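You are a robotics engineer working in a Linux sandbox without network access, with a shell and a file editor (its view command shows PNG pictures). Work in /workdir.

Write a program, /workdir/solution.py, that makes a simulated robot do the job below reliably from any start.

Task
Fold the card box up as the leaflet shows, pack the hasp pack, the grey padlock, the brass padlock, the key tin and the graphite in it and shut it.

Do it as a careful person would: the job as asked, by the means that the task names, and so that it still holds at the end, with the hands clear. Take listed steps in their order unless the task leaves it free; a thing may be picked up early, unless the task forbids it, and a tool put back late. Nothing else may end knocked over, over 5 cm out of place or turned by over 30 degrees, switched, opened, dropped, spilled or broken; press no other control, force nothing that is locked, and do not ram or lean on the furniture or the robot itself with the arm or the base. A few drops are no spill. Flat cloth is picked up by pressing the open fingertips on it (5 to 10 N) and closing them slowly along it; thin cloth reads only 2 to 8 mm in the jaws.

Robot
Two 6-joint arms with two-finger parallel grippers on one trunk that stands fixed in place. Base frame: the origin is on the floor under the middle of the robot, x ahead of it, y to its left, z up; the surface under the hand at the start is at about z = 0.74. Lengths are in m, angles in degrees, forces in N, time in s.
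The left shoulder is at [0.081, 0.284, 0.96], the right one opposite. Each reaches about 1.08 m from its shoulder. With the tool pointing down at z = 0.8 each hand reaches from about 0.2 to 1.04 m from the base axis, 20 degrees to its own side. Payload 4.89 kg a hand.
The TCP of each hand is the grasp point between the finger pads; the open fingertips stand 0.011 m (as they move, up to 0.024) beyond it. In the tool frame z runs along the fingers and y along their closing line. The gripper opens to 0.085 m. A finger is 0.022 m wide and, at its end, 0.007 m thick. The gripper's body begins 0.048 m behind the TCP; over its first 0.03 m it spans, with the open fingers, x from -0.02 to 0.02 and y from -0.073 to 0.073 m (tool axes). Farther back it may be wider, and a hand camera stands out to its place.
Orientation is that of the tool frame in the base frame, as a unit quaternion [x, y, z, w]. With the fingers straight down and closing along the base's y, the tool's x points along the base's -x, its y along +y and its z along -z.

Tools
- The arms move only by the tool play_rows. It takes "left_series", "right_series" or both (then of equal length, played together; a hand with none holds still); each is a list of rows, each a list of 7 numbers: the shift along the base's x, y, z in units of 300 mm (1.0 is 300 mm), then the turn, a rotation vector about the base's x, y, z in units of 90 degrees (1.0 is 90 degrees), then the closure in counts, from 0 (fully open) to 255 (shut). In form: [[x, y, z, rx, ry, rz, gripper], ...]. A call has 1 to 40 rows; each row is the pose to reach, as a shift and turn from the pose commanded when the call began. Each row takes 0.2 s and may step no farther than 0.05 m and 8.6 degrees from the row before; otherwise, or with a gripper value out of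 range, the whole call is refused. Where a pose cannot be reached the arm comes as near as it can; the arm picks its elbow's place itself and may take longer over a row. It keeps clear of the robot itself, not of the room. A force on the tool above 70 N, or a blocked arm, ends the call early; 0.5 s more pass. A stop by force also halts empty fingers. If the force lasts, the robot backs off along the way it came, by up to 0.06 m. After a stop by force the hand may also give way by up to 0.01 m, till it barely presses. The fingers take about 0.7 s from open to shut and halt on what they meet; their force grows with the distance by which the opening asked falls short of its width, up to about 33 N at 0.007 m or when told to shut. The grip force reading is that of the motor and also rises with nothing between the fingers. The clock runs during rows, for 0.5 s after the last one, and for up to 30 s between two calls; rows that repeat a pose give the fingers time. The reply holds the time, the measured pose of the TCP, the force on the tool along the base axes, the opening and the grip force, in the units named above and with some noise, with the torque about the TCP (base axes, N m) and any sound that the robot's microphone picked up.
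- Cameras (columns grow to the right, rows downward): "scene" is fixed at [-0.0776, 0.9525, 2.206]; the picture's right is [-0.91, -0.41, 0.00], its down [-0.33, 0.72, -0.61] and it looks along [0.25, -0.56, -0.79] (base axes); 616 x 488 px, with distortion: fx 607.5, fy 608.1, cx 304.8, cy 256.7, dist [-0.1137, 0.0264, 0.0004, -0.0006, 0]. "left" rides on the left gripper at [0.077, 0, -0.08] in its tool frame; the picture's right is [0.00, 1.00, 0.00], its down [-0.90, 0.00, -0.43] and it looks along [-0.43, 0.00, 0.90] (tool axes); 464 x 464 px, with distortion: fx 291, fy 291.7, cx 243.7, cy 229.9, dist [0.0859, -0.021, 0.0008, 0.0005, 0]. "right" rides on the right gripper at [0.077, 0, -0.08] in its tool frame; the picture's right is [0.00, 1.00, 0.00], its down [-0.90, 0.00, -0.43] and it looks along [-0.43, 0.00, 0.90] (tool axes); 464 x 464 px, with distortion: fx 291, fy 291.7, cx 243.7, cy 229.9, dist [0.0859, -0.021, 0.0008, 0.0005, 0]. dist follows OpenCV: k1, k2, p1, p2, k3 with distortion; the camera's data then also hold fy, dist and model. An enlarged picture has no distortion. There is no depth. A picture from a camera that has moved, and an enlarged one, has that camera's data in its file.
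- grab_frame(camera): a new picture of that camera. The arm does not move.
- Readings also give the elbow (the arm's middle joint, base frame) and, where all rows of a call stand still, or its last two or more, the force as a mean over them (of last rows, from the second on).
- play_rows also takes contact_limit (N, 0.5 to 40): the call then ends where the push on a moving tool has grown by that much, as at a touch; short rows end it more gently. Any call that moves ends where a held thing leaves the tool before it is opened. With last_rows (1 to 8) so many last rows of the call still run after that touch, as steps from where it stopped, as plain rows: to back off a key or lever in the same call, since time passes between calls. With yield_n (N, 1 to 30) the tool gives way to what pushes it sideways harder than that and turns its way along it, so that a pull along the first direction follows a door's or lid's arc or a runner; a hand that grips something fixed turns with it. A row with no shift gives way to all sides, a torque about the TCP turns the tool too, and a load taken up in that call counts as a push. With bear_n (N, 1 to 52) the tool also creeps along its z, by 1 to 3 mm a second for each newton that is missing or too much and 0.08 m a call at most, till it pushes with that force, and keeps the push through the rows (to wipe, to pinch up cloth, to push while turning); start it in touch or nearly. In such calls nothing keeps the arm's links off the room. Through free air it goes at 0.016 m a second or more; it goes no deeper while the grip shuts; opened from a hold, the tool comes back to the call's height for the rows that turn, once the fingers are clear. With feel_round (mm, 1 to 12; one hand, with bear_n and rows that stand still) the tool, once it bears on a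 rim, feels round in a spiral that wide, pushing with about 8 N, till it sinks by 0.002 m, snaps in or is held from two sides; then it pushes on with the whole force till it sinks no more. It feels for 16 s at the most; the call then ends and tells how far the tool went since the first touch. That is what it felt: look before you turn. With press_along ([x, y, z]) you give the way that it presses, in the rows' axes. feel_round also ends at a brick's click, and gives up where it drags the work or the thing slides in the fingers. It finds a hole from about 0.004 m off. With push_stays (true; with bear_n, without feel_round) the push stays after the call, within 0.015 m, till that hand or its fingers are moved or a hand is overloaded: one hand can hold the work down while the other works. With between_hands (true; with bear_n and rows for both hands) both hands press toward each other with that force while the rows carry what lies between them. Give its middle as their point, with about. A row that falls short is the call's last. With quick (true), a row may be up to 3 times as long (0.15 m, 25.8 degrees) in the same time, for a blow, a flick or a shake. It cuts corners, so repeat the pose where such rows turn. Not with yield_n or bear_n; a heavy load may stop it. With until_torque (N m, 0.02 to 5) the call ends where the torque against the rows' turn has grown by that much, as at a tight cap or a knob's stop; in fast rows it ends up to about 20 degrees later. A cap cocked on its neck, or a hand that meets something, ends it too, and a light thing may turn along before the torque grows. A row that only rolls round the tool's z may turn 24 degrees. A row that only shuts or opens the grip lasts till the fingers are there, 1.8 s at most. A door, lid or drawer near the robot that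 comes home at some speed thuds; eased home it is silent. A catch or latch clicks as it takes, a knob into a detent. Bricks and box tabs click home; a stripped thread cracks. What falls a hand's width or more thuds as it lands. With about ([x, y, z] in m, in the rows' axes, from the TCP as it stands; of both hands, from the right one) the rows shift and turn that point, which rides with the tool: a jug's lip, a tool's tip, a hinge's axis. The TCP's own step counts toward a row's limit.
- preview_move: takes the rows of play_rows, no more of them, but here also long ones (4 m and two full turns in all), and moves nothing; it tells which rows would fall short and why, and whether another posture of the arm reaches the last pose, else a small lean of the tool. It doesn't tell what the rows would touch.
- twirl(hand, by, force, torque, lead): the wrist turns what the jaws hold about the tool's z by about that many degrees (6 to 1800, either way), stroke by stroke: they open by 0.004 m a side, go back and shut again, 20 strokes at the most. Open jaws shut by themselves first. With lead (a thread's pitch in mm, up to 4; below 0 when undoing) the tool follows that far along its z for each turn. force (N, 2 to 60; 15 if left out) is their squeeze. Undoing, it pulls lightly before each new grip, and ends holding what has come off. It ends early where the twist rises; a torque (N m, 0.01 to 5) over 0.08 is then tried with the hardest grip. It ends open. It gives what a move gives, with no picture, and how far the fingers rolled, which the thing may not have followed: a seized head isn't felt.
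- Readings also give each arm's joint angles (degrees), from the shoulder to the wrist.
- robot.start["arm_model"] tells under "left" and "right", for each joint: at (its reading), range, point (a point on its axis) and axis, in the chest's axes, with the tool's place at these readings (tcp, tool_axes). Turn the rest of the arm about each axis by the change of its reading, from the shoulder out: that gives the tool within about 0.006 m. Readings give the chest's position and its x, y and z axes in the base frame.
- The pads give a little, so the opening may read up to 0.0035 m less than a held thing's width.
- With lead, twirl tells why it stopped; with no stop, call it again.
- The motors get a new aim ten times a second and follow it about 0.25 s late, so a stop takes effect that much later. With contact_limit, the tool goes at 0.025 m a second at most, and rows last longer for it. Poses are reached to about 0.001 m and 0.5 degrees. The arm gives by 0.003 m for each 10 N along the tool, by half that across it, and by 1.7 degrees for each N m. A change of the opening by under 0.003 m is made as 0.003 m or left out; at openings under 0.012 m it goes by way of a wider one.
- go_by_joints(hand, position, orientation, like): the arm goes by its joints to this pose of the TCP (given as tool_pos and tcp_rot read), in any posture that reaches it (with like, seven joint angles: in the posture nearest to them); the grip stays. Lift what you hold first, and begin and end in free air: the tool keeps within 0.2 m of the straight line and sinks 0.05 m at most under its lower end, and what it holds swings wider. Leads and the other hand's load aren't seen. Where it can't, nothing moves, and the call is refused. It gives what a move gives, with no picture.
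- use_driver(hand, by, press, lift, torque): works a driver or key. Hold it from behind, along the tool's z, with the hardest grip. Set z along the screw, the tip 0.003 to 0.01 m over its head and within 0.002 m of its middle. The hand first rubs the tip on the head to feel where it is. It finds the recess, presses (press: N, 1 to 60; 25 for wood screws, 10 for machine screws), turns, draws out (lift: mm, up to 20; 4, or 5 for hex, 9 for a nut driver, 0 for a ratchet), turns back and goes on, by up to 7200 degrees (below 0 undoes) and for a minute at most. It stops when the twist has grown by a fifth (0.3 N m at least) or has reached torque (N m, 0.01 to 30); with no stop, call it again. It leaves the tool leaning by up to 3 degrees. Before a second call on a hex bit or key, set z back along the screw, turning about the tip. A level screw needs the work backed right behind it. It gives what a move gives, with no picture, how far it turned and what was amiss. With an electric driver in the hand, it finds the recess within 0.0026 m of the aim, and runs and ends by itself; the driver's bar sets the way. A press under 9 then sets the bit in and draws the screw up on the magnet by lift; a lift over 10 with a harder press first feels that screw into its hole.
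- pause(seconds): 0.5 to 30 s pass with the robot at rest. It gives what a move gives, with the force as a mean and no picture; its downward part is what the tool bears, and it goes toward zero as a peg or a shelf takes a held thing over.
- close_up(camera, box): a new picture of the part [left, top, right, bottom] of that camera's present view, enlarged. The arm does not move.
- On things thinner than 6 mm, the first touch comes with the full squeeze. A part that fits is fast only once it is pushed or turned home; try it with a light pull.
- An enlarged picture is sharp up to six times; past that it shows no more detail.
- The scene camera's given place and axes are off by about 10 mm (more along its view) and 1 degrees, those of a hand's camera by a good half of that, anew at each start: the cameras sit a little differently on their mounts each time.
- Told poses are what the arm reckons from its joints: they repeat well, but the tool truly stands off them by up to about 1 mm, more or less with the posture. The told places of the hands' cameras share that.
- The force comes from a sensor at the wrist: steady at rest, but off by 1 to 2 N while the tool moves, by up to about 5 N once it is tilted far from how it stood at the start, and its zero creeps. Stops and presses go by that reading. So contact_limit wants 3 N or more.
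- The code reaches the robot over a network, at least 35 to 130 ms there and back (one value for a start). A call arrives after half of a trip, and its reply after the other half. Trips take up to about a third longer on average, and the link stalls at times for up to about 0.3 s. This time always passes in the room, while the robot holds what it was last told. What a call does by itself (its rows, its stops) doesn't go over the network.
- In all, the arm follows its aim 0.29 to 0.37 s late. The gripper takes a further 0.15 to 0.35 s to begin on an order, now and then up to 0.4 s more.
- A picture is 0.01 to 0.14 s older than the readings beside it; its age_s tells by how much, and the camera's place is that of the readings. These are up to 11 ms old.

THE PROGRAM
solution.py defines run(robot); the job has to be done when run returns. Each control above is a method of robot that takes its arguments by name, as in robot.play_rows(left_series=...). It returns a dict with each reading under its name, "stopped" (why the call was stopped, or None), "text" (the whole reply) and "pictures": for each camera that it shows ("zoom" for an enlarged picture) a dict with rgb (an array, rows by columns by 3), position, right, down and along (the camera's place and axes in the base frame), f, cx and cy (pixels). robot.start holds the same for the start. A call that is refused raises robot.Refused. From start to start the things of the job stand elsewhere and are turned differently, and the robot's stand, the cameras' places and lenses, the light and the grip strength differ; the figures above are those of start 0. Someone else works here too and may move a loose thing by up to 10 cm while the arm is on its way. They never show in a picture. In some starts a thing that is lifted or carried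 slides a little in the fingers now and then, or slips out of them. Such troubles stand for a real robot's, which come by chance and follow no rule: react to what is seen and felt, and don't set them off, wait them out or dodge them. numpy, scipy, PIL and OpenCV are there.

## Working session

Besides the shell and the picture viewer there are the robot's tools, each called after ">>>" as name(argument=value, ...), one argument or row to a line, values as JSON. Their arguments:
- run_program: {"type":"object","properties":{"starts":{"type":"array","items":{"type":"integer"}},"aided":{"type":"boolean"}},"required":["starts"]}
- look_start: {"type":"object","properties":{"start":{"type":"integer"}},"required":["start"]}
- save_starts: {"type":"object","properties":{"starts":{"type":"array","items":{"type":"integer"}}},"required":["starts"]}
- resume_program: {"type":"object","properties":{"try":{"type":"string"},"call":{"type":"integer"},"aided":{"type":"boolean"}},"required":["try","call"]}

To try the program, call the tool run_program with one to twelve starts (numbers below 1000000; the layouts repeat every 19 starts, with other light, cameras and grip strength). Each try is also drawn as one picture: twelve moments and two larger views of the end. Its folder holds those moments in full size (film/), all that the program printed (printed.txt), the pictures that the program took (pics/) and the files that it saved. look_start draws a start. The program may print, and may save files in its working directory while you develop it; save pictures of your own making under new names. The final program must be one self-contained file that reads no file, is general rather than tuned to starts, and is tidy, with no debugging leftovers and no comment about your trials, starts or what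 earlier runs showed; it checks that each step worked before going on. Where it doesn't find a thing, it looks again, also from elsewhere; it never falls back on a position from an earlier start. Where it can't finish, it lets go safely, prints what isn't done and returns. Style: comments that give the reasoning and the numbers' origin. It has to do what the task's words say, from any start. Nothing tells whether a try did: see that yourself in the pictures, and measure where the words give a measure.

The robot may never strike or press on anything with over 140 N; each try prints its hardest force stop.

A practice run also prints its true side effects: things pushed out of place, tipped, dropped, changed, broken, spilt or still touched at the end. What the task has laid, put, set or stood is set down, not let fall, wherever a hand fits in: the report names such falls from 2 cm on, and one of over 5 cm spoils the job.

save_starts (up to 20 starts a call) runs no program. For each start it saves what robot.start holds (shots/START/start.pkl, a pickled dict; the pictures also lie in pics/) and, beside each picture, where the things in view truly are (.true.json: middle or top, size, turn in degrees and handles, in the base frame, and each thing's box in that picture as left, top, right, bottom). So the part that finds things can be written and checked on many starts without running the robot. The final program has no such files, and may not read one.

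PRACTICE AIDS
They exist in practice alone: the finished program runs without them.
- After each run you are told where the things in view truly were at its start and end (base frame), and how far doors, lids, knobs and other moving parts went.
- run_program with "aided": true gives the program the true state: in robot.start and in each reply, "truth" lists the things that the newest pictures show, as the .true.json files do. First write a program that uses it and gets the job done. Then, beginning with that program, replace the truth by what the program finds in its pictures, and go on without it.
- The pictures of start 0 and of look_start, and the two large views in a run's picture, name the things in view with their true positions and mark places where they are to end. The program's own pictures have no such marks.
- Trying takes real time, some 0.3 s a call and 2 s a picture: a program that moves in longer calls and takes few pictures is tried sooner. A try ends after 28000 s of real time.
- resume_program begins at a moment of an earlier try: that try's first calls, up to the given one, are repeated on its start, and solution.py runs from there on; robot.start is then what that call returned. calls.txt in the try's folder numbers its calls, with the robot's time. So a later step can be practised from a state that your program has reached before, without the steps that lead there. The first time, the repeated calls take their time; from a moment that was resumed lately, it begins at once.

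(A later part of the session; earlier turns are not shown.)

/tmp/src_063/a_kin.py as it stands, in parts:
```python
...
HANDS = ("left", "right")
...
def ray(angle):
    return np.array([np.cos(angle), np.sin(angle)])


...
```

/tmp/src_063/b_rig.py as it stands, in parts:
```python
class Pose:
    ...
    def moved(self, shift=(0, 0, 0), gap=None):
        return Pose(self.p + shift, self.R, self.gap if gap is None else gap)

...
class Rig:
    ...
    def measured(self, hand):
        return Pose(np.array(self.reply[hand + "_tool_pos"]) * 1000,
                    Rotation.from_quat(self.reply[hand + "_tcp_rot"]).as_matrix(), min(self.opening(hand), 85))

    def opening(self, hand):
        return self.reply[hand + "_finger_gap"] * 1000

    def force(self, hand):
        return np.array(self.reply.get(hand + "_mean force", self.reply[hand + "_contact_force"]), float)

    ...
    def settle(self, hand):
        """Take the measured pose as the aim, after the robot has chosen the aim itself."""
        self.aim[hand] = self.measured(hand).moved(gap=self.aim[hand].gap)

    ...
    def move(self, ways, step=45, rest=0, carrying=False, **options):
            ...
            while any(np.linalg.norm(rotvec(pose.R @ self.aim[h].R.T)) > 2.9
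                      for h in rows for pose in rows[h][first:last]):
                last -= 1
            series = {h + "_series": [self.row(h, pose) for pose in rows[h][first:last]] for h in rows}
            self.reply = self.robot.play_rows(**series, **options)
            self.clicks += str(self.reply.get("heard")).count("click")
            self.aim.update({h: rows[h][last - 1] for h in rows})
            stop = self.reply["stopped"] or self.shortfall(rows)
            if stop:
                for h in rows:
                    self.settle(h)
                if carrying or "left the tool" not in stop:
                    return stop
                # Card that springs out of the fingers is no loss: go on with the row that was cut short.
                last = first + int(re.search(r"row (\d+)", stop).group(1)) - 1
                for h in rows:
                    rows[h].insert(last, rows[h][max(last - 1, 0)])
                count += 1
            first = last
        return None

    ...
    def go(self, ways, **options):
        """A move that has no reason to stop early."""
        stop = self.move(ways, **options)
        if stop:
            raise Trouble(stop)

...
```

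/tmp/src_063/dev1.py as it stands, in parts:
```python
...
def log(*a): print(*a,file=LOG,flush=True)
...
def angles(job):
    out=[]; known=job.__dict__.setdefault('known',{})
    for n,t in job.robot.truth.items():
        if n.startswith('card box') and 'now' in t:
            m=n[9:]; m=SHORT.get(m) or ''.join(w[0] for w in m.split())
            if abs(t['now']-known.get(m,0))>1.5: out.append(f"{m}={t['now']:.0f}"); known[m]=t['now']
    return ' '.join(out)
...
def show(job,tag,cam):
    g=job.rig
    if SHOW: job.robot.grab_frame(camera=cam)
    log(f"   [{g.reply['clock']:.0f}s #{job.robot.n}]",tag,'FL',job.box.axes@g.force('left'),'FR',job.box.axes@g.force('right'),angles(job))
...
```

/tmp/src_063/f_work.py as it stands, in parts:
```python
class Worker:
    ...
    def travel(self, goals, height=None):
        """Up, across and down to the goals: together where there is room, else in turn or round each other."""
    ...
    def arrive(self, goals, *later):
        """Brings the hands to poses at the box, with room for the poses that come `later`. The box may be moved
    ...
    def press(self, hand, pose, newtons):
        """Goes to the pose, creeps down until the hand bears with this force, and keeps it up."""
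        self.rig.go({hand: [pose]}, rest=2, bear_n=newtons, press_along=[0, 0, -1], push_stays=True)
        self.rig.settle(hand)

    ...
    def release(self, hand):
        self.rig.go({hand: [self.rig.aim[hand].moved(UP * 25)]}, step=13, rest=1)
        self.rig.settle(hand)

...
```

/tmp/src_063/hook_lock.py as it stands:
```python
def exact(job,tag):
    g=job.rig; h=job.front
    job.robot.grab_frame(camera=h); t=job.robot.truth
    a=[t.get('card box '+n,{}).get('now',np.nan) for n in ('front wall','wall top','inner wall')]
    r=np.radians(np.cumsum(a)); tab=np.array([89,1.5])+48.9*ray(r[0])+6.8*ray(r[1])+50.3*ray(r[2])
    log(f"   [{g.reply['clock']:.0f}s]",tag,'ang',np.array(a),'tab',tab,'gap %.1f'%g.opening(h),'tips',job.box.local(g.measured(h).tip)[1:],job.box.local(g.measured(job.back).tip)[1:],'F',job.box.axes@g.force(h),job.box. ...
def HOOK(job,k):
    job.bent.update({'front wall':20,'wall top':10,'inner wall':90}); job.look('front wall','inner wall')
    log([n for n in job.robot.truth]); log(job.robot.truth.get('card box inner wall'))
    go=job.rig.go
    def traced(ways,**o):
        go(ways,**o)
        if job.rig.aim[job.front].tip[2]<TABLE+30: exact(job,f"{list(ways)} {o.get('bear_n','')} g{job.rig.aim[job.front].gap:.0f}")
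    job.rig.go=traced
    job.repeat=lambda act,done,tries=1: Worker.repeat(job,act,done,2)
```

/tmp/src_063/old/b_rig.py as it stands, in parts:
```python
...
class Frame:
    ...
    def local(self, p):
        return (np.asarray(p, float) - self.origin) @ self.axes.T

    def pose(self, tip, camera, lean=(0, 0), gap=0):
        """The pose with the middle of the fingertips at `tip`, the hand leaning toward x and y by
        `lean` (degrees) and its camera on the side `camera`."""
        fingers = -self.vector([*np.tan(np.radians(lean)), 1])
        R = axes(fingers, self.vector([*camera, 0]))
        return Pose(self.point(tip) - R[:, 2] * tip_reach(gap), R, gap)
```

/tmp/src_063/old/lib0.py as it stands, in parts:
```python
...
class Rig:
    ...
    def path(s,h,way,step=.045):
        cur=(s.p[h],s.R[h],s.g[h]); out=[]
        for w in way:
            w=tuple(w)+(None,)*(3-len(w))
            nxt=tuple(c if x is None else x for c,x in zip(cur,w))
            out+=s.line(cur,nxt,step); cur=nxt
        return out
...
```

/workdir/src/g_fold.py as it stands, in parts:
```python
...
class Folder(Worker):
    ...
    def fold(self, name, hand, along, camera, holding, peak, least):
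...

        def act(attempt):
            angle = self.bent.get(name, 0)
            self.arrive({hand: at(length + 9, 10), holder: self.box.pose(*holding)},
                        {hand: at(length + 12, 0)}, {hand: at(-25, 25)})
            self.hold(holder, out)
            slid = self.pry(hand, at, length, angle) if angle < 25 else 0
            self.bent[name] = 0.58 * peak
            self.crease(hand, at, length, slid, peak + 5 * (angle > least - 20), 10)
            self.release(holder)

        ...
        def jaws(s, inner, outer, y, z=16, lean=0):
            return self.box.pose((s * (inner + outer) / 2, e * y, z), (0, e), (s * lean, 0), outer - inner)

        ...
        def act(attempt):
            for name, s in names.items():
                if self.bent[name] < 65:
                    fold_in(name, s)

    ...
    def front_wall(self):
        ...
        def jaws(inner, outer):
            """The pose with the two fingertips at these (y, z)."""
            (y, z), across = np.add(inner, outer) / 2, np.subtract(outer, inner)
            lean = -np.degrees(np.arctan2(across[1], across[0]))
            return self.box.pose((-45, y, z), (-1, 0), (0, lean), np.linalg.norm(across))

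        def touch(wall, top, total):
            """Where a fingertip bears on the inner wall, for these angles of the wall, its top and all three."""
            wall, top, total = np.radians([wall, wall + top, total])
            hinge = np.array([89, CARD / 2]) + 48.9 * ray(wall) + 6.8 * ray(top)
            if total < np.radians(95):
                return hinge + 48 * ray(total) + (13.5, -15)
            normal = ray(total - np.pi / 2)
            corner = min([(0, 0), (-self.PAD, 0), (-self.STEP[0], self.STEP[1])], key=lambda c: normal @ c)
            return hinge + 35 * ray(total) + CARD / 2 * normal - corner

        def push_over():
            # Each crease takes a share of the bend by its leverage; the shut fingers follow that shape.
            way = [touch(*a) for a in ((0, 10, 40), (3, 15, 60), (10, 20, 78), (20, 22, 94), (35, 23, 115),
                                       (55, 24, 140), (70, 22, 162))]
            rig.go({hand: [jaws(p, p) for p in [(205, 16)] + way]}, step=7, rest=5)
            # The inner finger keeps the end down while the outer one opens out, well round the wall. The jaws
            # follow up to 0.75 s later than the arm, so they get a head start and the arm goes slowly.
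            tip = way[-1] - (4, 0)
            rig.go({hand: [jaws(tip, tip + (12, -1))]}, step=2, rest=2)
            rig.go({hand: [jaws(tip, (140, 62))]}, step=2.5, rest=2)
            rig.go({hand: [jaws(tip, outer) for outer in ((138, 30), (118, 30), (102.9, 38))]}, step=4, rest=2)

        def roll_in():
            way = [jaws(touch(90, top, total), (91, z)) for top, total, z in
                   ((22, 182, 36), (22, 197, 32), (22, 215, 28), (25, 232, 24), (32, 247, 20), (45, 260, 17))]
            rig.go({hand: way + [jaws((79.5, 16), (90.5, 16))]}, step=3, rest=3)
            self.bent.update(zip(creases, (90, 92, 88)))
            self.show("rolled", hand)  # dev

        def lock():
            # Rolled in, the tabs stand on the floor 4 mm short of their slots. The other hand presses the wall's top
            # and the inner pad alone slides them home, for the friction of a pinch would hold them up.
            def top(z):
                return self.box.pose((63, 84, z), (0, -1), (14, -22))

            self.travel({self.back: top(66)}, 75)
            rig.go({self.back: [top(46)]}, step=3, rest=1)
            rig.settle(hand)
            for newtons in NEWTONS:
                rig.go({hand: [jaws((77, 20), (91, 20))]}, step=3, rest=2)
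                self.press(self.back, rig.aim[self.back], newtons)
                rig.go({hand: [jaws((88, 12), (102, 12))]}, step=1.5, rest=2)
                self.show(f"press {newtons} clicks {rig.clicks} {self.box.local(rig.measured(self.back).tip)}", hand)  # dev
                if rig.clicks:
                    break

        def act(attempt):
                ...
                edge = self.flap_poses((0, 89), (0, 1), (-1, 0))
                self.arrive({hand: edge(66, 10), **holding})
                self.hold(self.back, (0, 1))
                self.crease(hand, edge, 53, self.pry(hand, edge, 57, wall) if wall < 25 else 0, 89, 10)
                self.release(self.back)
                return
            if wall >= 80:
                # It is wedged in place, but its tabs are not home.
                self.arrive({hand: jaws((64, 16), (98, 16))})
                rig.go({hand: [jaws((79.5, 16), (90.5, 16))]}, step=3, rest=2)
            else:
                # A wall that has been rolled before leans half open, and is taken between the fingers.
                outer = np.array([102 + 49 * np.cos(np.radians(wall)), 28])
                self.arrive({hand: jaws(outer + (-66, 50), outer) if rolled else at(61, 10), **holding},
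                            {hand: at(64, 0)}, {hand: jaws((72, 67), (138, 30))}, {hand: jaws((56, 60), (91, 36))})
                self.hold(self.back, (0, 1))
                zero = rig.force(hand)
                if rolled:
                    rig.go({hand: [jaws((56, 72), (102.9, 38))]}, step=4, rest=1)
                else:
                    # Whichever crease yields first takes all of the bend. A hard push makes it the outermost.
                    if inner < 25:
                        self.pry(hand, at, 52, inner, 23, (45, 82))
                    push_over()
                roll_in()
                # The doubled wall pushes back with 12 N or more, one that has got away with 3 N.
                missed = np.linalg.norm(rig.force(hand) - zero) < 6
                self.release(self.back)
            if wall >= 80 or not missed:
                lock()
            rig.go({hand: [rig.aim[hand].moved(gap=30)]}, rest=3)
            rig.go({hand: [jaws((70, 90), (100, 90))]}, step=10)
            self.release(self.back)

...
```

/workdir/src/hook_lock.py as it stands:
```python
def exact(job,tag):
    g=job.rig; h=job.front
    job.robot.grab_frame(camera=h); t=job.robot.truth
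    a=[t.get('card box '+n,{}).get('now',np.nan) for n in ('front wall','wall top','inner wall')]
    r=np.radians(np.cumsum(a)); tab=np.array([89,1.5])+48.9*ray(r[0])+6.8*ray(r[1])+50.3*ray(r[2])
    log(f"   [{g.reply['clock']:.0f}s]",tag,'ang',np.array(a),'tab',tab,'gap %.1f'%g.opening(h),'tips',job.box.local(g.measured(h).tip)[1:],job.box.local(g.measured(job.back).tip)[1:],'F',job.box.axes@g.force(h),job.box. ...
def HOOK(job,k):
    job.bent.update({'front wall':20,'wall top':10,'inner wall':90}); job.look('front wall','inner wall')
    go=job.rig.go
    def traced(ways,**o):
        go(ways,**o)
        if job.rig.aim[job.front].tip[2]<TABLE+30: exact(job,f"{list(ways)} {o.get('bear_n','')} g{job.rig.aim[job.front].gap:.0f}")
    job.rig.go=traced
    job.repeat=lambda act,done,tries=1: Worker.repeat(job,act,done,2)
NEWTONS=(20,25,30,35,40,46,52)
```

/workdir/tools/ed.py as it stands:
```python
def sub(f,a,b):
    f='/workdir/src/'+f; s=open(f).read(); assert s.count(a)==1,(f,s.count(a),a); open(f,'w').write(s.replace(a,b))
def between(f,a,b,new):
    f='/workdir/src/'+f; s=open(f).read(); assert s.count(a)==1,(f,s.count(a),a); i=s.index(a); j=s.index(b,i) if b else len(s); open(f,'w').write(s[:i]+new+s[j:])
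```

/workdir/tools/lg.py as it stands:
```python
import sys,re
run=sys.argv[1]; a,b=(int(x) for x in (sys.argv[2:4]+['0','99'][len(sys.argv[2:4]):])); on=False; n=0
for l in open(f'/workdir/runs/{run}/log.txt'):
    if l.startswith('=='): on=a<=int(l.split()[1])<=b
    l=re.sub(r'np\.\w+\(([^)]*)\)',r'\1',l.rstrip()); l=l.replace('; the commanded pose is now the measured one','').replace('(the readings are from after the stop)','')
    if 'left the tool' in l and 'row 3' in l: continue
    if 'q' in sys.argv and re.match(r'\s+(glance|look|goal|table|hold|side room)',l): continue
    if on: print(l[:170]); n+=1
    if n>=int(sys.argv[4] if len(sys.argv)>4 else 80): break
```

```bash
cd /workdir && grep -E " ang |HEARD|STOP|FAIL|DONE" runs/064_start161/log.txt | tail -n +5 | cut -c1-200
```

```text
   STOP stopped in row 12 (left hand): the held thing left the tool; the commanded pose is now the measured one
   [368s] ['left']  g11 ang [ 89.3  26.2 113.5] tab [53.7 18.6] gap 24.8 tips [77.8 32.9] [-59.5   4. ] F [ -5.1 -11.1  35.7] [-3.5 -3.7 44.2]
   STOP stopped in row 3 (right hand): the held thing left the tool; the commanded pose is now the measured one
   [372s] ['right']  g11 ang [ 90.4  42.2 123.5] tab [72.   6.6] gap 13.9 tips [80.  28.3] [-60.6  28.3] F [-0.1  0.1  0.3] [-0.8  0.3 -0.3]
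   [374s] ['right']  g11 ang [ 90.5  43.4 123.4] tab [72.8  6.2] gap 13.6 tips [80.3 28.2] [84.4 66.6] F [-0.1  0.3  0.3] [-0.8 -0.   0.6]
   [377s] ['right']  g11 ang [ 90.4  50.3 121.2] tab [76.3  4.9] gap 12.1 tips [80.8 28.2] [84.  56.3] F [1.  2.8 0.3] [-8.  -1.  30.4]
   [380s] ['left']  g14 ang [88.8 78.8 89.1] tab [71.8  2.9] gap 16.1 tips [82.1 22. ] [83.8 53.9] F [-0.3 -2.7  3.2] [-5.7 -0.9 24. ]
   [381s] ['right'] 20 g14 ang [88.8 78.7 89.2] tab [71.8  2.9] gap 16.1 tips [82.2 22. ] [83.8 53.9] F [-0.6 -2.8  3.4] [-3.6  0.8 20.7]
   [384s] ['left']  g14 ang [88.8 78.6 89.6] tab [72.1  2.9] gap 16.7 tips [88.6 21.6] [84.7 53.5] F [ -1.6 -12.3  17.6] [-1.5  2.6 18.4]
   [387s] ['left']  g14 ang [89.1 77.3 91. ] tab [72.2  2.9] gap 16.1 tips [84.5 21.3] [83.4 53.6] F [0.6 3.3 3.5] [-2.8 -1.2 19.6]
   [388s] ['right'] 25 g14 ang [89.1 77.4 91.1] tab [72.4  2.9] gap 16.1 tips [84.4 21.3] [83.4 53.6] F [1.2 2.9 3.1] [-3.2 -1.4 23.4]
   [392s] ['left']  g14 ang [88.8 77.6 91.3] tab [72.7  2.8] gap 16.4 tips [88.6 21.1] [85.  53.6] F [ -1.1 -12.5  17.3] [-2.   2.1 23.8]
   [394s] ['left']  g14 ang [89.1 76.6 92.3] tab [72.7  2.9] gap 16.1 tips [84.2 20.9] [83.7 53.6] F [0.7 3.1 1.7] [-2.8 -1.  24.4]
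   [395s] ['right'] 30 g14 ang [89.  76.8 92.2] tab [72.8  2.9] gap 16.1 tips [84.1 20.9] [83.7 53.6] F [1.7 2.6 0.9] [-4.5 -1.3 28.8]
   [399s] ['left']  g14 ang [88.9 77.  92.2] tab [73.   2.8] gap 16.1 tips [88.4 20.5] [84.7 53.3] F [  0.4 -12.   14.5] [-4.5  3.2 29.7]
   [401s] ['left']  g14 ang [89.  76.4 92.9] tab [73.1  2.9] gap 15.5 tips [84.1 20.3] [83.6 53.4] F [0.7 3.2 0.7] [-4.8 -0.1 30. ]
   [402s] ['right'] 35 g14 ang [88.9 76.7 92.6] tab [73.1  2.8] gap 15.5 tips [84.  20.3] [83.7 53.3] F [1.  2.8 0.4] [-5.5 -1.  33.6]
   [406s] ['left']  g14 ang [88.9 76.7 92.7] tab [73.2  2.8] gap 16.1 tips [88.7 20.1] [84.6 53.2] F [  0.7 -12.3  14. ] [-4.   2.9 34.7]
   [408s] ['left']  g14 ang [88.9 76.4 93.1] tab [73.2  2.8] gap 15.5 tips [84.4 19.9] [83.5 53.1] F [1.1 3.5 0.4] [-4.3  0.2 35. ]
   [410s] ['right'] 40 g14 ang [88.9 76.4 93. ] tab [73.2  2.9] gap 15.5 tips [84.2 19.9] [83.5 53.1] F [1.4 2.7 0.3] [-4.5  0.1 38.5]
   [413s] ['left']  g14 ang [88.9 76.5 93.1] tab [73.3  2.8] gap 16.1 tips [88.8 19.7] [84.5 53.1] F [  1.  -12.1  11.5] [-3.6  3.3 39.5]
   [415s] ['left']  g14 ang [88.9 76.2 93.4] tab [73.3  2.8] gap 15.5 tips [84.7 19.4] [83.6 53.2] F [1.3 3.1 0.4] [-4.2  0.2 39.7]
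   [417s] ['right'] 46 g14 ang [88.9 76.3 93.3] tab [73.3  2.8] gap 15.5 tips [84.5 19.4] [83.6 53.1] F [1.8 2.  0.4] [-5.6  0.2 44.2]
   [420s] ['left']  g14 ang [88.9 76.4 93.3] tab [73.4  2.8] gap 16.1 tips [88.9 19.3] [84.7 53. ] F [ -0.2 -12.6  11.3] [-4.8  3.3 44.7]
   [422s] ['left']  g14 ang [88.9 76.2 93.5] tab [73.4  2.8] gap 15.5 tips [84.4 19.4] [83.6 52.6] F [0.4 3.4 0.2] [-5.2  0.2 45. ]
   [424s] ['right'] 52 g14 ang [88.9 76.3 93.4] tab [73.4  2.8] gap 15.5 tips [84.1 19.4] [83.4 52.5] F [0.9 2.6 0.2] [-6.6 -1.1 50.9]
   [427s] ['left']  g14 ang [88.9 76.4 93.3] tab [73.4  2.8] gap 16.1 tips [89.1 19.2] [84.7 52.8] F [ -1.  -12.4  10.1] [-5.6  2.1 52.4]
   [431s] ['left']  g30 ang [88.9 76.7 92.7] tab [73.2  2.8] gap 30.1 tips [89.1 19.4] [84.6 52.8] F [-0.1 -0.1  0.5] [-5.8  1.7 52.5]
   STOP stopped in row 19 (left hand): the held thing left the tool; the commanded pose is now the measured one
   [468s] ['left']  g11 ang [ 89.9  66.7 110.9] tab [80.7  2.8] gap 10.9 tips [84.4 16.5] [-59.3   4.2] F [-1.3 -3.   2.3] [-4.2 -6.  46. ]
   STOP stopped in row 3 (right hand): the held thing left the tool; the commanded pose is now the measured one
   [470s] ['right']  g11 ang [ 89.8  66.5 110.3] tab [80.   2.9] gap 11.2 tips [84.8 16.5] [-59.6  28.2] F [-0.2  0.1  0.6] [ 0.1  0.1 -0.4]
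   [473s] ['left']  g30 ang [87.7 58.9 94.2] tab [60.7 10.2] gap 30.1 tips [84.7 17.7] [-59.5  28.1] F [ 0.1 -0.3  1.3] [ 0.   0.2 -0.2]
FAILED Traceback (most recent call last):
```

```bash
cd /workdir
python3 - <<'E'
import sys; sys.path.insert(0,'tools')
from ed import *
between('g_fold.py','''        def lock():''','''        def act(attempt):
            wall, _, inner''','''        def pinched():
            """Shuts the jaws low on the wall. Two walls and the ear between them measure 9 to 10 mm."""
            rig.go({hand: [jaws((78, 16), (91, 16))]}, step=3, rest=1)
            rig.go({hand: [rig.aim[hand].moved(gap=0)]}, rest=4)
            log("   pinch", rig.opening(hand), self.box.axes @ rig.force(hand), self.box.local(rig.measured(hand).tip))  # dev
            return 7.5 < rig.opening(hand) < 14

        def lock():
            # The pinch brings the tabs over their slots. The other hand presses the wall's top, and they snap in
            # as the pinch eases. Pressed without the pinch they would wedge on the floor, so each try starts afresh.
            def top(z):
                return self.box.pose((63, 84, z), (0, -1), (14, -22))

            for newtons in NEWTONS:
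                self.travel({self.back: top(66)}, 75)
                if not pinched():
                    return
                rig.go({self.back: [top(46)]}, step=3, rest=1)
                self.press(self.back, rig.aim[self.back], newtons)
                rig.go({hand: [rig.aim[hand].moved(gap=11)]}, rest=3)
                self.show(f"press {newtons} clicks {rig.clicks} {self.box.local(rig.measured(self.back).tip)}", hand)  # dev
                if rig.clicks:
                    return
                self.release(self.back)

''')
sub('g_fold.py','''                zero = rig.force(hand)
                if rolled:''','''                if rolled:''')
sub('g_fold.py','''                # The doubled wall pushes back with 12 N or more, one that has got away with 3 N.
                missed = np.linalg.norm(rig.force(hand) - zero) < 6
                self.release(self.back)
            if wall >= 80 or not missed:
                lock()
''','''                pinched()
                self.release(self.back)
            lock()
''')
sub('b_rig.py','''            if stop:
                for h in rows:
                    self.settle(h)
''','''            if stop:
                # After a stop the robot takes the measured poses of both hands as its aims.
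                for h in HANDS if self.reply["stopped"] else rows:
                    self.settle(h)
''')
E
python3 tools/build.py last=4 resume=062_start161:3 hook=src/hook_lock.py
```

```text
resume 062_start161 call 97
1871 lines
```

>>> resume_program(
  try="062_start161",
  call=147,
  aided=true,
)

```text
start 161: the program ran to its end; ended at 428 s after 86 calls; force stops 0; side effects: none; picture: runs/065_start161/film.png
truly, at the start (base frame, m): card box middle [0.504, -0.152, 0.741], turned 163.0 degrees; hasp pack middle [0.535, 0.21, 0.76], turned -117.0 degrees; card box inside top [0.503, -0.153, 0.743], turned 163.0 degrees; grey padlock middle [0.424, 0.179, 0.76], turned -117.0 degrees; brass padlock middle [0.461, 0.259, 0.759], turned -117.0 degrees; key tin middle [0.518, 0.104, 0.76], turned -117.0 degrees; graphite middle [0.594, 0.172, 0.76], turned -117.0 degrees; card box left side middle [0.624, -0.19, 0.741], turned to 0.0 degrees (shut 90.0, open 0.0); card box back wall middle [0.47, -0.26, 0.741], turned to -0.0 degrees (shut 90.0, open 0.0); card box left back ear middle [0.59, -0.298, 0.741], turned to 0.0 degrees (shut 90.0, open 0.0); card box front wall middle [0.538, -0.043, 0.741], turned to -0.0 degrees (shut 90.0, open 0.0); box leaflet middle [0.786, -0.199, 0.873], turned -89.0 degrees; card box right side middle [0.384, -0.114, 0.741], turned to 0.0 degrees (shut 90.0, open 0.0); card box left front ear middle [0.659, -0.08, 0.741], turned to -0.0 degrees (shut 90.0, open 0.0); card box wall top middle [0.546, -0.017, 0.741], turned to -0.0 degrees (shut 90.0, open 0.0); card box right back ear middle [0.35, -0.222, 0.741], turned to 0.0 degrees (shut 90.0, open 0.0)
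truly, at the end (base frame, m): card box middle [0.506, -0.23, 0.742], turned -174.0 degrees; hasp pack middle [0.535, 0.21, 0.76], turned -117.0 degrees; card box inside top [0.506, -0.232, 0.743], turned -174.0 degrees; grey padlock middle [0.424, 0.179, 0.76], turned -117.0 degrees; brass padlock middle [0.461, 0.259, 0.759], turned -117.0 degrees; key tin middle [0.518, 0.104, 0.76], turned -117.0 degrees; graphite middle [0.594, 0.172, 0.76], turned -117.0 degrees; card box wall top middle [0.496, -0.145, 0.791], turned to 89.4 degrees (shut 90.0, open 0.0); card box inner wall middle [0.497, -0.148, 0.767], turned to 89.8 degrees (shut 90.0, open 0.0); card box front wall middle [0.496, -0.141, 0.766], turned to 89.4 degrees (shut 90.0, open 0.0); card box left side middle [0.607, -0.219, 0.766], turned to 89.3 degrees (shut 90.0, open 0.0); card box left lid wing middle [0.647, -0.441, 0.742], turned to 0.0 degrees (shut 90.0, open 0.0); card box lid middle [0.531, -0.451, 0.741], turned to 0.0 degrees (shut 90.0, open 0.0); card box left back ear middle [0.626, -0.33, 0.766], turned to -12.8 degrees (shut 90.0, open 0.0); card box lid flap middle [0.543, -0.554, 0.742], turned to 0.1 degrees (shut 90.0, open 0.0); box leaflet middle [0.786, -0.199, 0.873], turned -89.0 degrees
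truly, parts that move: card box left side turns from 90 (shut) to 0 (open) degrees: 0 at the start, 0 to 89.3 on the way, 89.3 at the end; card box back wall turns from 90 (shut) to 0 (open) degrees: -0 at the start, -0.2 to -0 on the way, -0 at the end; card box left back ear turns from 90 (shut) to 0 (open) degrees: 0 at the start, -12.8 to 0 on the way, -12.8 at the end; card box front wall turns from 90 (shut) to 0 (open) degrees: -0 at the start, -0 to 90.6 on the way, 89.4 at the end; card box right side turns from 90 (shut) to 0 (open) degrees: 0 at the start, 0 to 89.3 on the way, 89.3 at the end; card box left front ear turns from 90 (shut) to 0 (open) degrees: -0 at the start, -0 to 90 on the way, 89.6 at the end; card box wall top turns from 90 (shut) to 0 (open) degrees: -0 at the start, -0 to 90.7 on the way, 89.4 at the end; card box right back ear turns from 90 (shut) to 0 (open) degrees: 0 at the start, -12.3 to 0 on the way, -12.3 at the end
```

```bash
cd /workdir && grep -E " ang |HEARD|STOP|FAIL|DONE" runs/065_start161/log.txt | tail -n +5 | cut -c1-170 | head -50
```

```text
   [367s] ['left']  g11 ang [ 89.3  27.6 114.2] tab [54.9 17.3] gap 22.3 tips [79.2 34.5] [-58.7   4. ] F [-5.7 -8.1 38.1] [-3.6 -3.4 44.7]
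   [370s] ['left']  g13 ang [ 90.4  45.2 122.8] tab [73.7  5.9] gap 13.9 tips [83.  24.6] [-58.6   4. ] F [ 0.1 -3.7 14.7] [-4.3 -2.8 45.6]
   [372s] ['left']  g0 ang [ 90.6  57.7 121.6] tab [82.6  3.7] gap 9.3 tips [85.5 20.3] [-58.5   4. ] F [-0.2  0.7  9.6] [-4.2 -3.2 45.3]
   STOP stopped in row 3 (right hand): the held thing left the tool; the commanded pose is now the measured one
   [375s] ['right']  g0 ang [ 90.6  58.5 120.9] tab [82.7  3.6] gap 9.3 tips [85.5 20.3] [-59.8  28.9] F [-0.3 -0.3  0.3] [-0.1  0.  -0.4]
   [378s] ['right']  g0 ang [ 90.5  58.6 120.7] tab [82.6  3.6] gap 9.3 tips [85.6 20.3] [84.4 66.4] F [-0.2 -0.4  0.2] [-0.9  0.1  0. ]
   [380s] ['left']  g13 ang [ 90.   53.7 117.6] tab [75.9  4.7] gap 13.6 tips [84.5 17.8] [84.3 66.3] F [-0.4  0.6  4.6] [-0.6 -0.   0.2]
   [383s] ['left']  g0 ang [ 90.6  58.  121.3] tab [82.6  3.6] gap 9.3 tips [84.5 16.8] [84.3 66.3] F [0.2 0.8 3.7] [-0.8  0.2  0.2]
   [385s] ['right']  g0 ang [ 90.5  59.  120.4] tab [82.6  3.5] gap 9.3 tips [84.4 16.7] [84.4 55.2] F [ 2.  -1.6  2.3] [-6.1  2.1 27.4]
   [387s] ['right'] 20 g0 ang [ 90.5  59.4 120.1] tab [82.7  3.5] gap 9.3 tips [84.5 16.7] [84.4 55.2] F [ 2.  -1.5  2.5] [-5.9  0.2 22.1]
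   [388s] ['left']  g11 ang [ 90.   68.5 108.6] tab [80.1  2.7] gap 11.2 tips [84.  16.1] [84.4 54.4] F [ 1.1 -1.7  1.4] [-5.2 -0.2 19.3]
   [390s] ['right']  g11 ang [ 89.8  65.3 110.4] tab [79.1  3.1] gap 12.1 tips [84.3 16.3] [83.6 73.1] F [ 0.1 -0.1  1.3] [-0.9  0.3 -0.3]
   [392s] ['right']  g11 ang [ 89.8  65.1 110.6] tab [79.1  3.1] gap 12.1 tips [84.3 16.3] [84.1 66.1] F [-0.1 -0.1  1.5] [-0.5  0.1  0.5]
   [393s] ['left']  g13 ang [ 89.8  65.  110.7] tab [79.1  3.2] gap 12.1 tips [84.3 16.3] [84.1 66.1] F [-0.1 -0.2  1.6] [-0.6  0.1  0.5]
   [396s] ['left']  g0 ang [ 90.3  64.7 115.2] tab [82.8  3. ] gap 9.3 tips [84.5 16.3] [84.1 66.1] F [-0.1 -0.2  1. ] [-0.6  0.1  0.5]
   [398s] ['right']  g0 ang [ 90.2  65.2 114.6] tab [82.6  2.9] gap 9.3 tips [84.5 16.3] [84.2 54.7] F [-0.4 -1.5  0.2] [-4.2  1.3 23.8]
   [400s] ['right'] 25 g0 ang [ 90.2  65.7 114.2] tab [82.7  2.9] gap 9.3 tips [84.6 16.2] [84.2 54.6] F [ 0.9 -0.6  1. ] [-4.3  1.  24.7]
   [401s] ['left']  g11 ang [ 89.9  69.3 109.2] tab [81.3  2.5] gap 10.9 tips [84.6 16.4] [84.2 54.3] F [ 0.2 -0.2  0. ] [-4.1  1.1 24. ]
   [403s] ['right']  g11 ang [ 89.7  66.9 109. ] tab [79.2  2.9] gap 11.5 tips [84.6 16.5] [83.7 70.3] F [ 0.1 -0.1  0.5] [-0.5  0.2 -0.1]
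   [404s] ['right']  g11 ang [ 89.7  66.6 109.2] tab [79.1  3. ] gap 11.5 tips [84.5 16.5] [84.3 66.3] F [-0.  -0.1  1.1] [-0.5 -0.   0.5]
   [406s] ['left']  g13 ang [ 89.7  66.5 109.3] tab [79.1  3. ] gap 11.5 tips [84.5 16.5] [84.3 66.3] F [ 0.  -0.1  1.1] [-0.6  0.1  0.4]
   [408s] ['left']  g0 ang [ 90.2  66.2 113.7] tab [82.7  2.8] gap 9.3 tips [84.6 16.4] [84.3 66.3] F [-0.  -0.   0.5] [-0.6  0.1  0.5]
   [411s] ['right']  g0 ang [ 90.2  66.3 113.6] tab [82.7  2.8] gap 9.3 tips [84.6 16.4] [84.5 54.8] F [ 1.9 -0.7  0.2] [-6.9  0.3 25.3]
   [412s] ['right'] 30 g0 ang [ 90.2  66.4 113.5] tab [82.7  2.8] gap 9.3 tips [84.6 16.4] [84.6 54.7] F [ 2.4 -1.1  0.3] [-6.   1.3 28.9]
   HEARD click, click
   [414s] ['left']  g11 ang [90.5 82.9 96.4] tab [81.6  0.9] gap 11.2 tips [84.6 16.4] [83.7 53. ] F [ 0.7 -0.5 -0.1] [-6.9  0.  29. ]
   [416s] ['left']  g30 ang [90.4 88.  92.2] tab [82.4  0.3] gap 30.1 tips [84.5 16.8] [83.5 52.5] F [-0.   0.1  0.2] [-8.2 -0.6 29.3]
DONE 427.3 189
```

```bash
cd /workdir
python3 - <<'E'
import sys; sys.path.insert(0,'tools')
from ed import *
between('g_fold.py','''        def pinched():''','''        def act(attempt):
            wall, _, inner''','''        def lock():
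            # A pinch brings the tabs over their slots. The other hand presses the wall's top, and from 30 N on they
            # snap in as the pinch eases. Pressed without the pinch they wedge on the floor, so each try starts afresh.
            def top(z):
                return self.box.pose((63, 84, z), (0, -1), (14, -22))

            for newtons in (44, 52, 52):
                self.travel({self.back: top(66)}, 75)
                rig.go({hand: [jaws((78, 16), (91, 16))]}, step=3, rest=1)
                rig.go({hand: [rig.aim[hand].moved(gap=0)]}, rest=4)
                log("   pinch", round(rig.opening(hand), 1), self.box.axes @ rig.force(hand), self.box.local(rig.measured(hand).tip))  # dev
                # Two walls and the ear between them measure 9 to 10 mm; anything else is a wall that has got away.
                if not 7.5 < rig.opening(hand) < 14:
                    return
                rig.go({self.back: [top(46)]}, step=3, rest=1)
                self.press(self.back, rig.aim[self.back], newtons)
                rig.go({hand: [rig.aim[hand].moved(gap=11)]}, rest=3)
                self.show(f"press {newtons} clicks {rig.clicks} {self.box.local(rig.measured(self.back).tip)}", hand)  # dev
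                if rig.clicks:
                    return
                self.release(self.back)

''')
sub('g_fold.py','''                pinched()
''','')
sub('g_fold.py','''                self.arrive({hand: jaws((64, 16), (98, 16))})
                rig.go({hand: [jaws((79.5, 16), (90.5, 16))]}, step=3, rest=2)
''','''                self.arrive({hand: jaws((64, 16), (98, 16))})
''')
sub('g_fold.py','''return hinge + 48 * ray(total) + (13.5, -15)''','''return hinge + 48 * ray(total) + (13.5, -20)''')
sub('g_fold.py','''((0, 10, 40), (3, 15, 60), (10, 20, 78), (20, 22, 94), (35, 23, 115),''','''((0, 3, 40), (2, 5, 60), (8, 8, 78), (17, 10, 94), (35, 23, 115),''')
sub('g_fold.py','''way + [jaws((79.5, 16), (90.5, 16))]}, step=3, rest=3)''','''way + [jaws((79.5, 16), (90.5, 16))]}, step=2, rest=3)''')
E
python3 tools/lg.py 062_start181 13 13 70 | cut -c1-180
```

```text
== 13 pack the graphite #405 834s real 1171
   #407 spot graphite (array([-16. , 263.4,  11. ]), 1.12) err 5.1 -0.4 0 tilt 0
   grip graphite 26.0 7.3
   STOP stopped in row 7 (left hand): the held thing left the tool
Starting the step again: stopped in row 7 (left hand): the held thing left the tool
   #415 spot graphite (array([  4.8, 197.2,   0. ]), 1.36) err 1.0 -1.1 0 tilt 0
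   #417 spot graphite (array([  7.8, 197.2,   0. ]), 1.31) err -1.5 0.5 2 tilt 0
   #420 spot graphite (array([  8.8, 199.2,   0. ]), 1.14) err -3.4 -0.6 2 tilt 0
   STOP stopped in row 10 (left hand): the force on the tool changed by as much as was asked; the commanded pose now lies on the row's line, as far along as the tool got
Starting the step again: stopped in row 10 (left hand): the force on the tool changed by as much as was asked; the commanded pose now lies on the row's line, as far along
   #426 spot graphite (array([  7.8, 198.2,   0. ]), 1.33) err -2.0 -0.3 2 tilt 0
   #428 spot graphite (array([  7.8, 197.2,   0. ]), 1.32) err -1.5 0.5 2 tilt 0
   #431 spot graphite (array([  8.8, 199.2,   0. ]), 1.15) err -3.4 -0.6 2 tilt 0
   STOP stopped in row 10 (left hand): the force on the tool changed by as much as was asked; the commanded pose now lies on the row's line, as far along as the tool got
Starting the step again: stopped in row 10 (left hand): the force on the tool changed by as much as was asked; the commanded pose now lies on the row's line, as far along
   #437 spot graphite (array([  6.8, 198.2,   0. ]), 1.33) err -1.2 -0.8 1 tilt 0
   #439 spot graphite (array([  7.8, 197.2,   0. ]), 1.32) err -1.5 0.5 2 tilt 0
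   #442 spot graphite (array([ 10.9, 200.2,   0. ]), 1.19) err -5.6 -0.3 2 tilt 0
   STOP stopped in row 10 (left hand): the force on the tool changed by as much as was asked; the commanded pose now lies on the row's line, as far along as the tool got
Starting the step again: stopped in row 10 (left hand): the force on the tool changed by as much as was asked; the commanded pose now lies on the row's line, as far along
   #448 spot graphite (array([  6.8, 198.2,   0. ]), 1.33) err -1.2 -0.8 2 tilt 0
   #450 spot graphite (array([  6.8, 196.2,   0. ]), 1.32) err -0.1 0.8 2 tilt 0
   #453 spot graphite (array([  8.8, 199.2,   0. ]), 1.1) err -3.4 -0.6 2 tilt 0
   STOP stopped in row 10 (left hand): the force on the tool changed by as much as was asked; the commanded pose now lies on the row's line, as far along as the tool got
Starting the step again: stopped in row 10 (left hand): the force on the tool changed by as much as was asked; the commanded pose now lies on the row's line, as far along
   #459 spot graphite (array([  7.8, 198.2,   0. ]), 1.33) err -2.0 -0.3 0 tilt 0
   #461 spot graphite (array([  7.8, 197.2,   0. ]), 1.32) err -1.5 0.5 2 tilt 0
   #464 spot graphite (array([  7.8, 198.2,   0. ]), 1.15) err -2.0 -0.3 2 tilt 0
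   STOP stopped in row 10 (left hand): the force on the tool changed by as much as was asked; the commanded pose now lies on the row's line, as far along as the tool got
Starting the step again: stopped in row 10 (left hand): the force on the tool changed by as much as was asked; the commanded pose now lies on the row's line, as far along
   #470 spot graphite (array([  6.8, 198.2,   0. ]), 1.32) err -1.2 -0.8 1 tilt 0
FAILED Traceback (most recent call last):
  File "solution.py", line 1838, in run
    step()
    ~~~~^^
  File "solution.py", line 1742, in <lambda>
    *[(f"pack the {item.name}", lambda item=item: self.pack(item)) for item in ITEMS],
                                                  ~~~~~~~~~^^^^^^
  File "solution.py", line 1630, in pack
    self.repeat(act, done, 6)
    ~~~~~~~~~~~^^^^^^^^^^^^^^
  File "solution.py", line 1075, in repeat
    raise Trouble(f"it did not work in {tries} attempts")
<run_path>.Trouble: it did not work in 6 attempts
```

```bash
cd /workdir && python3 tools/lg.py 062_start272 9 9 60 | cut -c1-180;  python3 tools/lg.py 062_start316 13 13 60 q| cut -c1-180
```

```text
== 9 pack the hasp pack #297 625s real 901
   #300 spot hasp pack (array([-66.1, 281.7,  11. ]), 1.39) err 0.9 -1.4 0 tilt 0
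   #301 spot grey padlock (array([ 53.9, 230.7,  11. ]), 0.85) err -4.0 -2.8 5 tilt 0
   #301 spot brass padlock (array([-26.1, 188.7,  11. ]), 1.08) err -0.9 -0.8 0 tilt 0
   #301 spot key tin (array([  8.9, 362.7,  11. ]), 1.03) err 2.7 -0.1 0 tilt 0
   #301 spot graphite (array([-94.1, 346.7,  11. ]), 1.28) err 0.0 -0.9 0 tilt 0
   #303 spot hasp pack (array([-63.1, 283.7,  11. ]), 1.28) err 4.5 -1.1 0 tilt 0
   grip hasp pack 37.400000000000006 7.2
   glance -8248.0 [ -2905. -14416. -28277.]
Starting the step again: the hasp pack slipped out
   #313 spot hasp pack (array([-39.3,  34. ,   3. ]), 1.26) err 2.3 0.6 0 tilt 0
   #315 spot hasp pack (array([-37.3,  33. ,   3. ]), 1.29) err 4.3 -0.4 1 tilt 0
   #316 spot grey padlock (array([200.8, 176.6,   0. ]), 0.21) err -122.4 -105.2 -177 tilt 0
   #316 spot brass padlock (array([-25.1, 189.7,  11. ]), 1.03) err -0.5 -2.1 2 tilt 0
   #316 spot key tin (array([215.8, 120.6,  11. ]), 0.29) err 66.4 -312.1 0 tilt 0
   #316 spot graphite (array([184.8, 163.6,   0. ]), 0.17) err 155.3 -296.2 -22 tilt 0
   #318 spot hasp pack (array([-40.3,  33. ,   3. ]), 1.27) err 1.3 -0.4 0 tilt 0
Starting the step again: there is no room for the fingers beside the hasp pack
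   #321 spot hasp pack (array([-40.3,  33. ,   3. ]), 1.25) err 1.3 -0.4 0 tilt 0
   #323 spot hasp pack (array([-40.3,  33. ,   3. ]), 1.28) err 1.3 -0.4 0 tilt 0
   #324 spot grey padlock (array([213.8,  95.6,  11. ]), 0.4) err -199.6 -77.3 133 tilt 0
   #324 spot brass padlock (array([-25.1, 189.7,  11. ]), 1.04) err -0.5 -2.1 2 tilt 0
   #324 spot key tin (array([212.8,  92.6,  11. ]), 0.28) err 50.2 -335.1 0 tilt 0
   #324 spot graphite (array([183.8, 162.6,   0. ]), 0.17) err 153.9 -296.6 -22 tilt 0
   #326 spot hasp pack (array([-40.3,  33. ,   3. ]), 1.27) err 1.3 -0.4 0 tilt 0
Starting the step again: there is no room for the fingers beside the hasp pack
   #329 spot hasp pack (array([-39.3,  33. ,   3. ]), 1.25) err 2.3 -0.4 0 tilt 0
   #331 spot hasp pack (array([-39.3,  33. ,   3. ]), 1.3) err 2.3 -0.4 0 tilt 0
   #332 spot grey padlock (array([214.8,  96.6,  11. ]), 0.4) err -199.2 -78.7 133 tilt 0
   #332 spot brass padlock (array([-26.1, 189.7,  11. ]), 1.0) err -0.0 -1.3 0 tilt 0
   #332 spot key tin (array([214.8, 117.6,  11. ]), 0.28) err 64.1 -314.2 0 tilt 0
   #332 spot graphite (array([183.8, 160.6,   0. ]), 0.17) err 153.0 -298.3 -22 tilt 0
   #334 spot hasp pack (array([-40.3,  33. ,   3. ]), 1.24) err 1.3 -0.4 0 tilt 0
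Starting the step again: there is no room for the fingers beside the hasp pack
   #337 spot hasp pack (array([-39.3,  34. ,   3. ]), 1.25) err 2.3 0.6 0 tilt 0
   #339 spot hasp pack (array([-37.3,  33. ,   3. ]), 1.31) err 4.3 -0.4 1 tilt 0
   #340 spot grey padlock (array([214.8,  97.6,  11. ]), 0.39) err -198.3 -79.2 133 tilt 0
   #340 spot brass padlock (array([-25.1, 189.7,  11. ]), 1.04) err -0.5 -2.1 2 tilt 0
   #340 spot key tin (array([216.8, 121.6,  11. ]), 0.28) err 67.8 -311.7 0 tilt 0
   #340 spot graphite (array([184.8, 164.6,   0. ]), 0.17) err 155.8 -295.3 -22 tilt 0
   #342 spot hasp pack (array([-40.3,  33. ,   3. ]), 1.25) err 1.3 -0.4 0 tilt 0
Starting the step again: there is no room for the fingers beside the hasp pack
   #345 spot hasp pack (array([-39.3,  34. ,   3. ]), 1.23) err 2.3 0.6 0 tilt 0
   #347 spot hasp pack (array([-40.3,  33. ,   3. ]), 1.31) err 1.3 -0.4 0 tilt 0
   #348 spot grey padlock (array([214.8,  97.6,  11. ]), 0.39) err -198.3 -79.2 133 tilt 0
   #348 spot brass padlock (array([-25.1, 190.7,  11. ]), 1.04) err 0.4 -2.6 4 tilt 0
   #348 spot key tin (array([215.8, 120.6,  11. ]), 0.28) err 66.4 -312.1 0 tilt 0
   #348 spot graphite (array([183.8, 163.6,   0. ]), 0.17) err 154.4 -295.7 -23 tilt 0
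   #350 spot hasp pack (array([-40.3,  33. ,   3. ]), 1.25) err 1.3 -0.4 0 tilt 0
Starting the step again: there is no room for the fingers beside the hasp pack
   #353 spot hasp pack (array([-39.3,  33. ,   3. ]), 1.26) err 2.3 -0.4 0 tilt 0
== 13 pack the graphite #375 744s real 1017
   #377 spot graphite (array([ 55.9, 253.3,  11. ]), 1.26) err 1.0 2.0 0 tilt 0
   grip graphite 22.1 0.1
   grip graphite 18.9 0.1
Starting the step again: the graphite was not gripped
   #385 spot graphite (array([ 34.2, 348.4,  11. ]), 1.16) err 0.0 0.0 1 tilt 0
   #387 spot graphite (array([ 33.2, 346.4,  11. ]), 1.28) err 1.0 2.0 0 tilt 0
   #390 spot graphite (array([ 34.2, 346.4,  11. ]), 1.26) err 0.0 2.0 0 tilt 0
   grip graphite 25.6 9.1
   set down -0.2 [0.4 2.  3.7]
   #403 spot graphite (array([ 65., -29.,   3.]), 1.21) err -2.7 -0.0 0 tilt 0
```

```bash
cd /workdir && for r in runs/047_* runs/054_* runs/062_*; do echo "$(basename $r) $(grep '   grip' $r/log.txt | awk '{printf "%s:%.1f/%s ", substr($2,1,4), $(NF-1), $NF}') $(grep -c -E 'again: (stopped.*left the tool|.*slipped)' $r/log.txt)"; done; grep -h -i -E "slip|slid|someone|moved" runs/*/printed.txt | sort | uniq -c | head
```

```text
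047_start0 hasp:37.6/12.6 grey:45.2/19.2 bras:40.0/18.6 key:46.0/17.9 grap:25.6/11.8  0
047_start10 hasp:37.8/18.5 grey:44.8/19.7 bras:40.0/19.0 key:45.4/18.5 grap:25.6/14.2  0
047_start11 hasp:37.6/15.3 grey:44.9/18.1 bras:40.0/18.7 key:45.5/17.3 grap:25.5/15.4  0
047_start14  0
047_start16  0
047_start5 hasp:37.6/12.5 grey:44.9/18.4 bras:40.0/18.9 key:45.2/17.3 grap:25.6/11.0  0
047_start6  0
047_start9 hasp:37.4/10.3 grey:45.1/17.1 grey:45.1/16.9 bras:39.9/18.1 key:45.8/17.6 grap:25.5/10.0  1
054_start1 hasp:37.7/12.0 grey:44.8/19.1 bras:40.0/19.5 key:45.9/18.4 grap:25.9/9.7  0
054_start12 hasp:37.5/13.8 grey:45.3/17.9 bras:39.9/17.7 key:45.9/18.4 grap:25.5/11.9  0
054_start13 hasp:37.6/16.4 grey:44.9/20.4 bras:40.0/20.6 key:46.0/20.0 grap:25.6/15.7  0
054_start14 hasp:38.0/7.7 grey:45.2/20.5 bras:40.0/20.2 key:45.5/5.6 key:45.5/19.7 grap:26.0/7.0 grap:25.5/11.9  0
054_start15 hasp:37.7/12.6 grey:45.2/18.7 bras:40.0/19.3 key:45.6/18.3 grap:25.6/11.6  0
054_start18 hasp:38.0/16.0 grey:45.2/19.1 bras:39.9/17.1 key:45.2/20.2 grap:25.5/13.9  0
054_start2 hasp:37.6/12.2 grey:45.2/19.0 bras:40.0/19.2 key:45.6/18.2 grap:25.6/12.5  0
054_start3 hasp:37.5/12.0 grey:45.1/18.7 bras:40.0/18.4 key:45.1/18.0 grap:25.5/11.4  0
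054_start4 hasp:37.7/13.3 grey:44.7/20.7 bras:40.0/20.2 key:46.1/20.7 grap:25.5/12.8  0
054_start6 hasp:37.7/16.6 grey:45.2/17.0 bras:40.1/16.9 key:45.6/17.1 grap:25.5/16.0  0
054_start7 hasp:37.6/11.5 hasp:37.6/11.5 grey:44.8/19.8 bras:40.1/18.9 key:46.0/18.4 grap:25.6/11.4 grap:25.6/11.5  2
054_start8 hasp:37.8/12.4 grey:45.1/18.8 bras:40.0/19.5 key:45.4/18.3 grap:25.9/12.6  0
062_start114 hasp:37.7/10.4 grey:44.9/21.3 bras:40.1/21.3 key:45.6/6.3 key:45.6/20.4 grap:25.7/8.5  0
062_start138 hasp:37.6/11.3 grey:45.2/17.8 bras:40.1/17.4 key:46.0/17.5 grap:25.6/11.1  0
062_start161  0
062_start181 hasp:38.0/8.3 grey:45.2/18.3 bras:40.0/17.6 key:46.0/17.8 grap:26.0/7.3  1
062_start201 hasp:37.6/16.8 grey:45.2/18.4 bras:40.0/18.1 key:45.6/18.0 grap:25.6/13.5  0
062_start223 hasp:37.7/9.2 grey:44.8/19.8 bras:40.0/19.7 key:45.5/18.6 grap:25.9/8.4  0
062_start244 hasp:37.6/13.1 grey:44.8/16.9 bras:40.1/16.8 key:45.2/16.5 grap:25.6/13.0  0
062_start264 hasp:37.5/17.0 grey:44.8/19.3 bras:40.0/18.9 key:45.9/18.0 grap:25.5/14.4  0
062_start272 hasp:37.4/7.2 grey:44.8/20.5 bras:39.9/20.6 key:45.5/5.6 key:45.5/19.7 grap:25.5/7.2  1
062_start292 hasp:38.0/8.6 grey:45.2/21.7 bras:40.0/21.3 key:46.0/20.8 grap:25.5/8.8  0
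062_start316 hasp:37.6/11.0 grey:44.7/17.9 bras:39.9/19.1 key:46.0/17.4 grap:22.1/0.1 grap:18.9/0.1 grap:25.6/9.1  0
062_start338 hasp:37.7/10.0 grey:45.2/17.5 bras:40.0/17.9 key:45.5/17.1 grap:25.5/10.9  0
```

```bash
cd /workdir && python3 tools/ov.py 062_start181 415 420 raw
```

```text
(no output)
```

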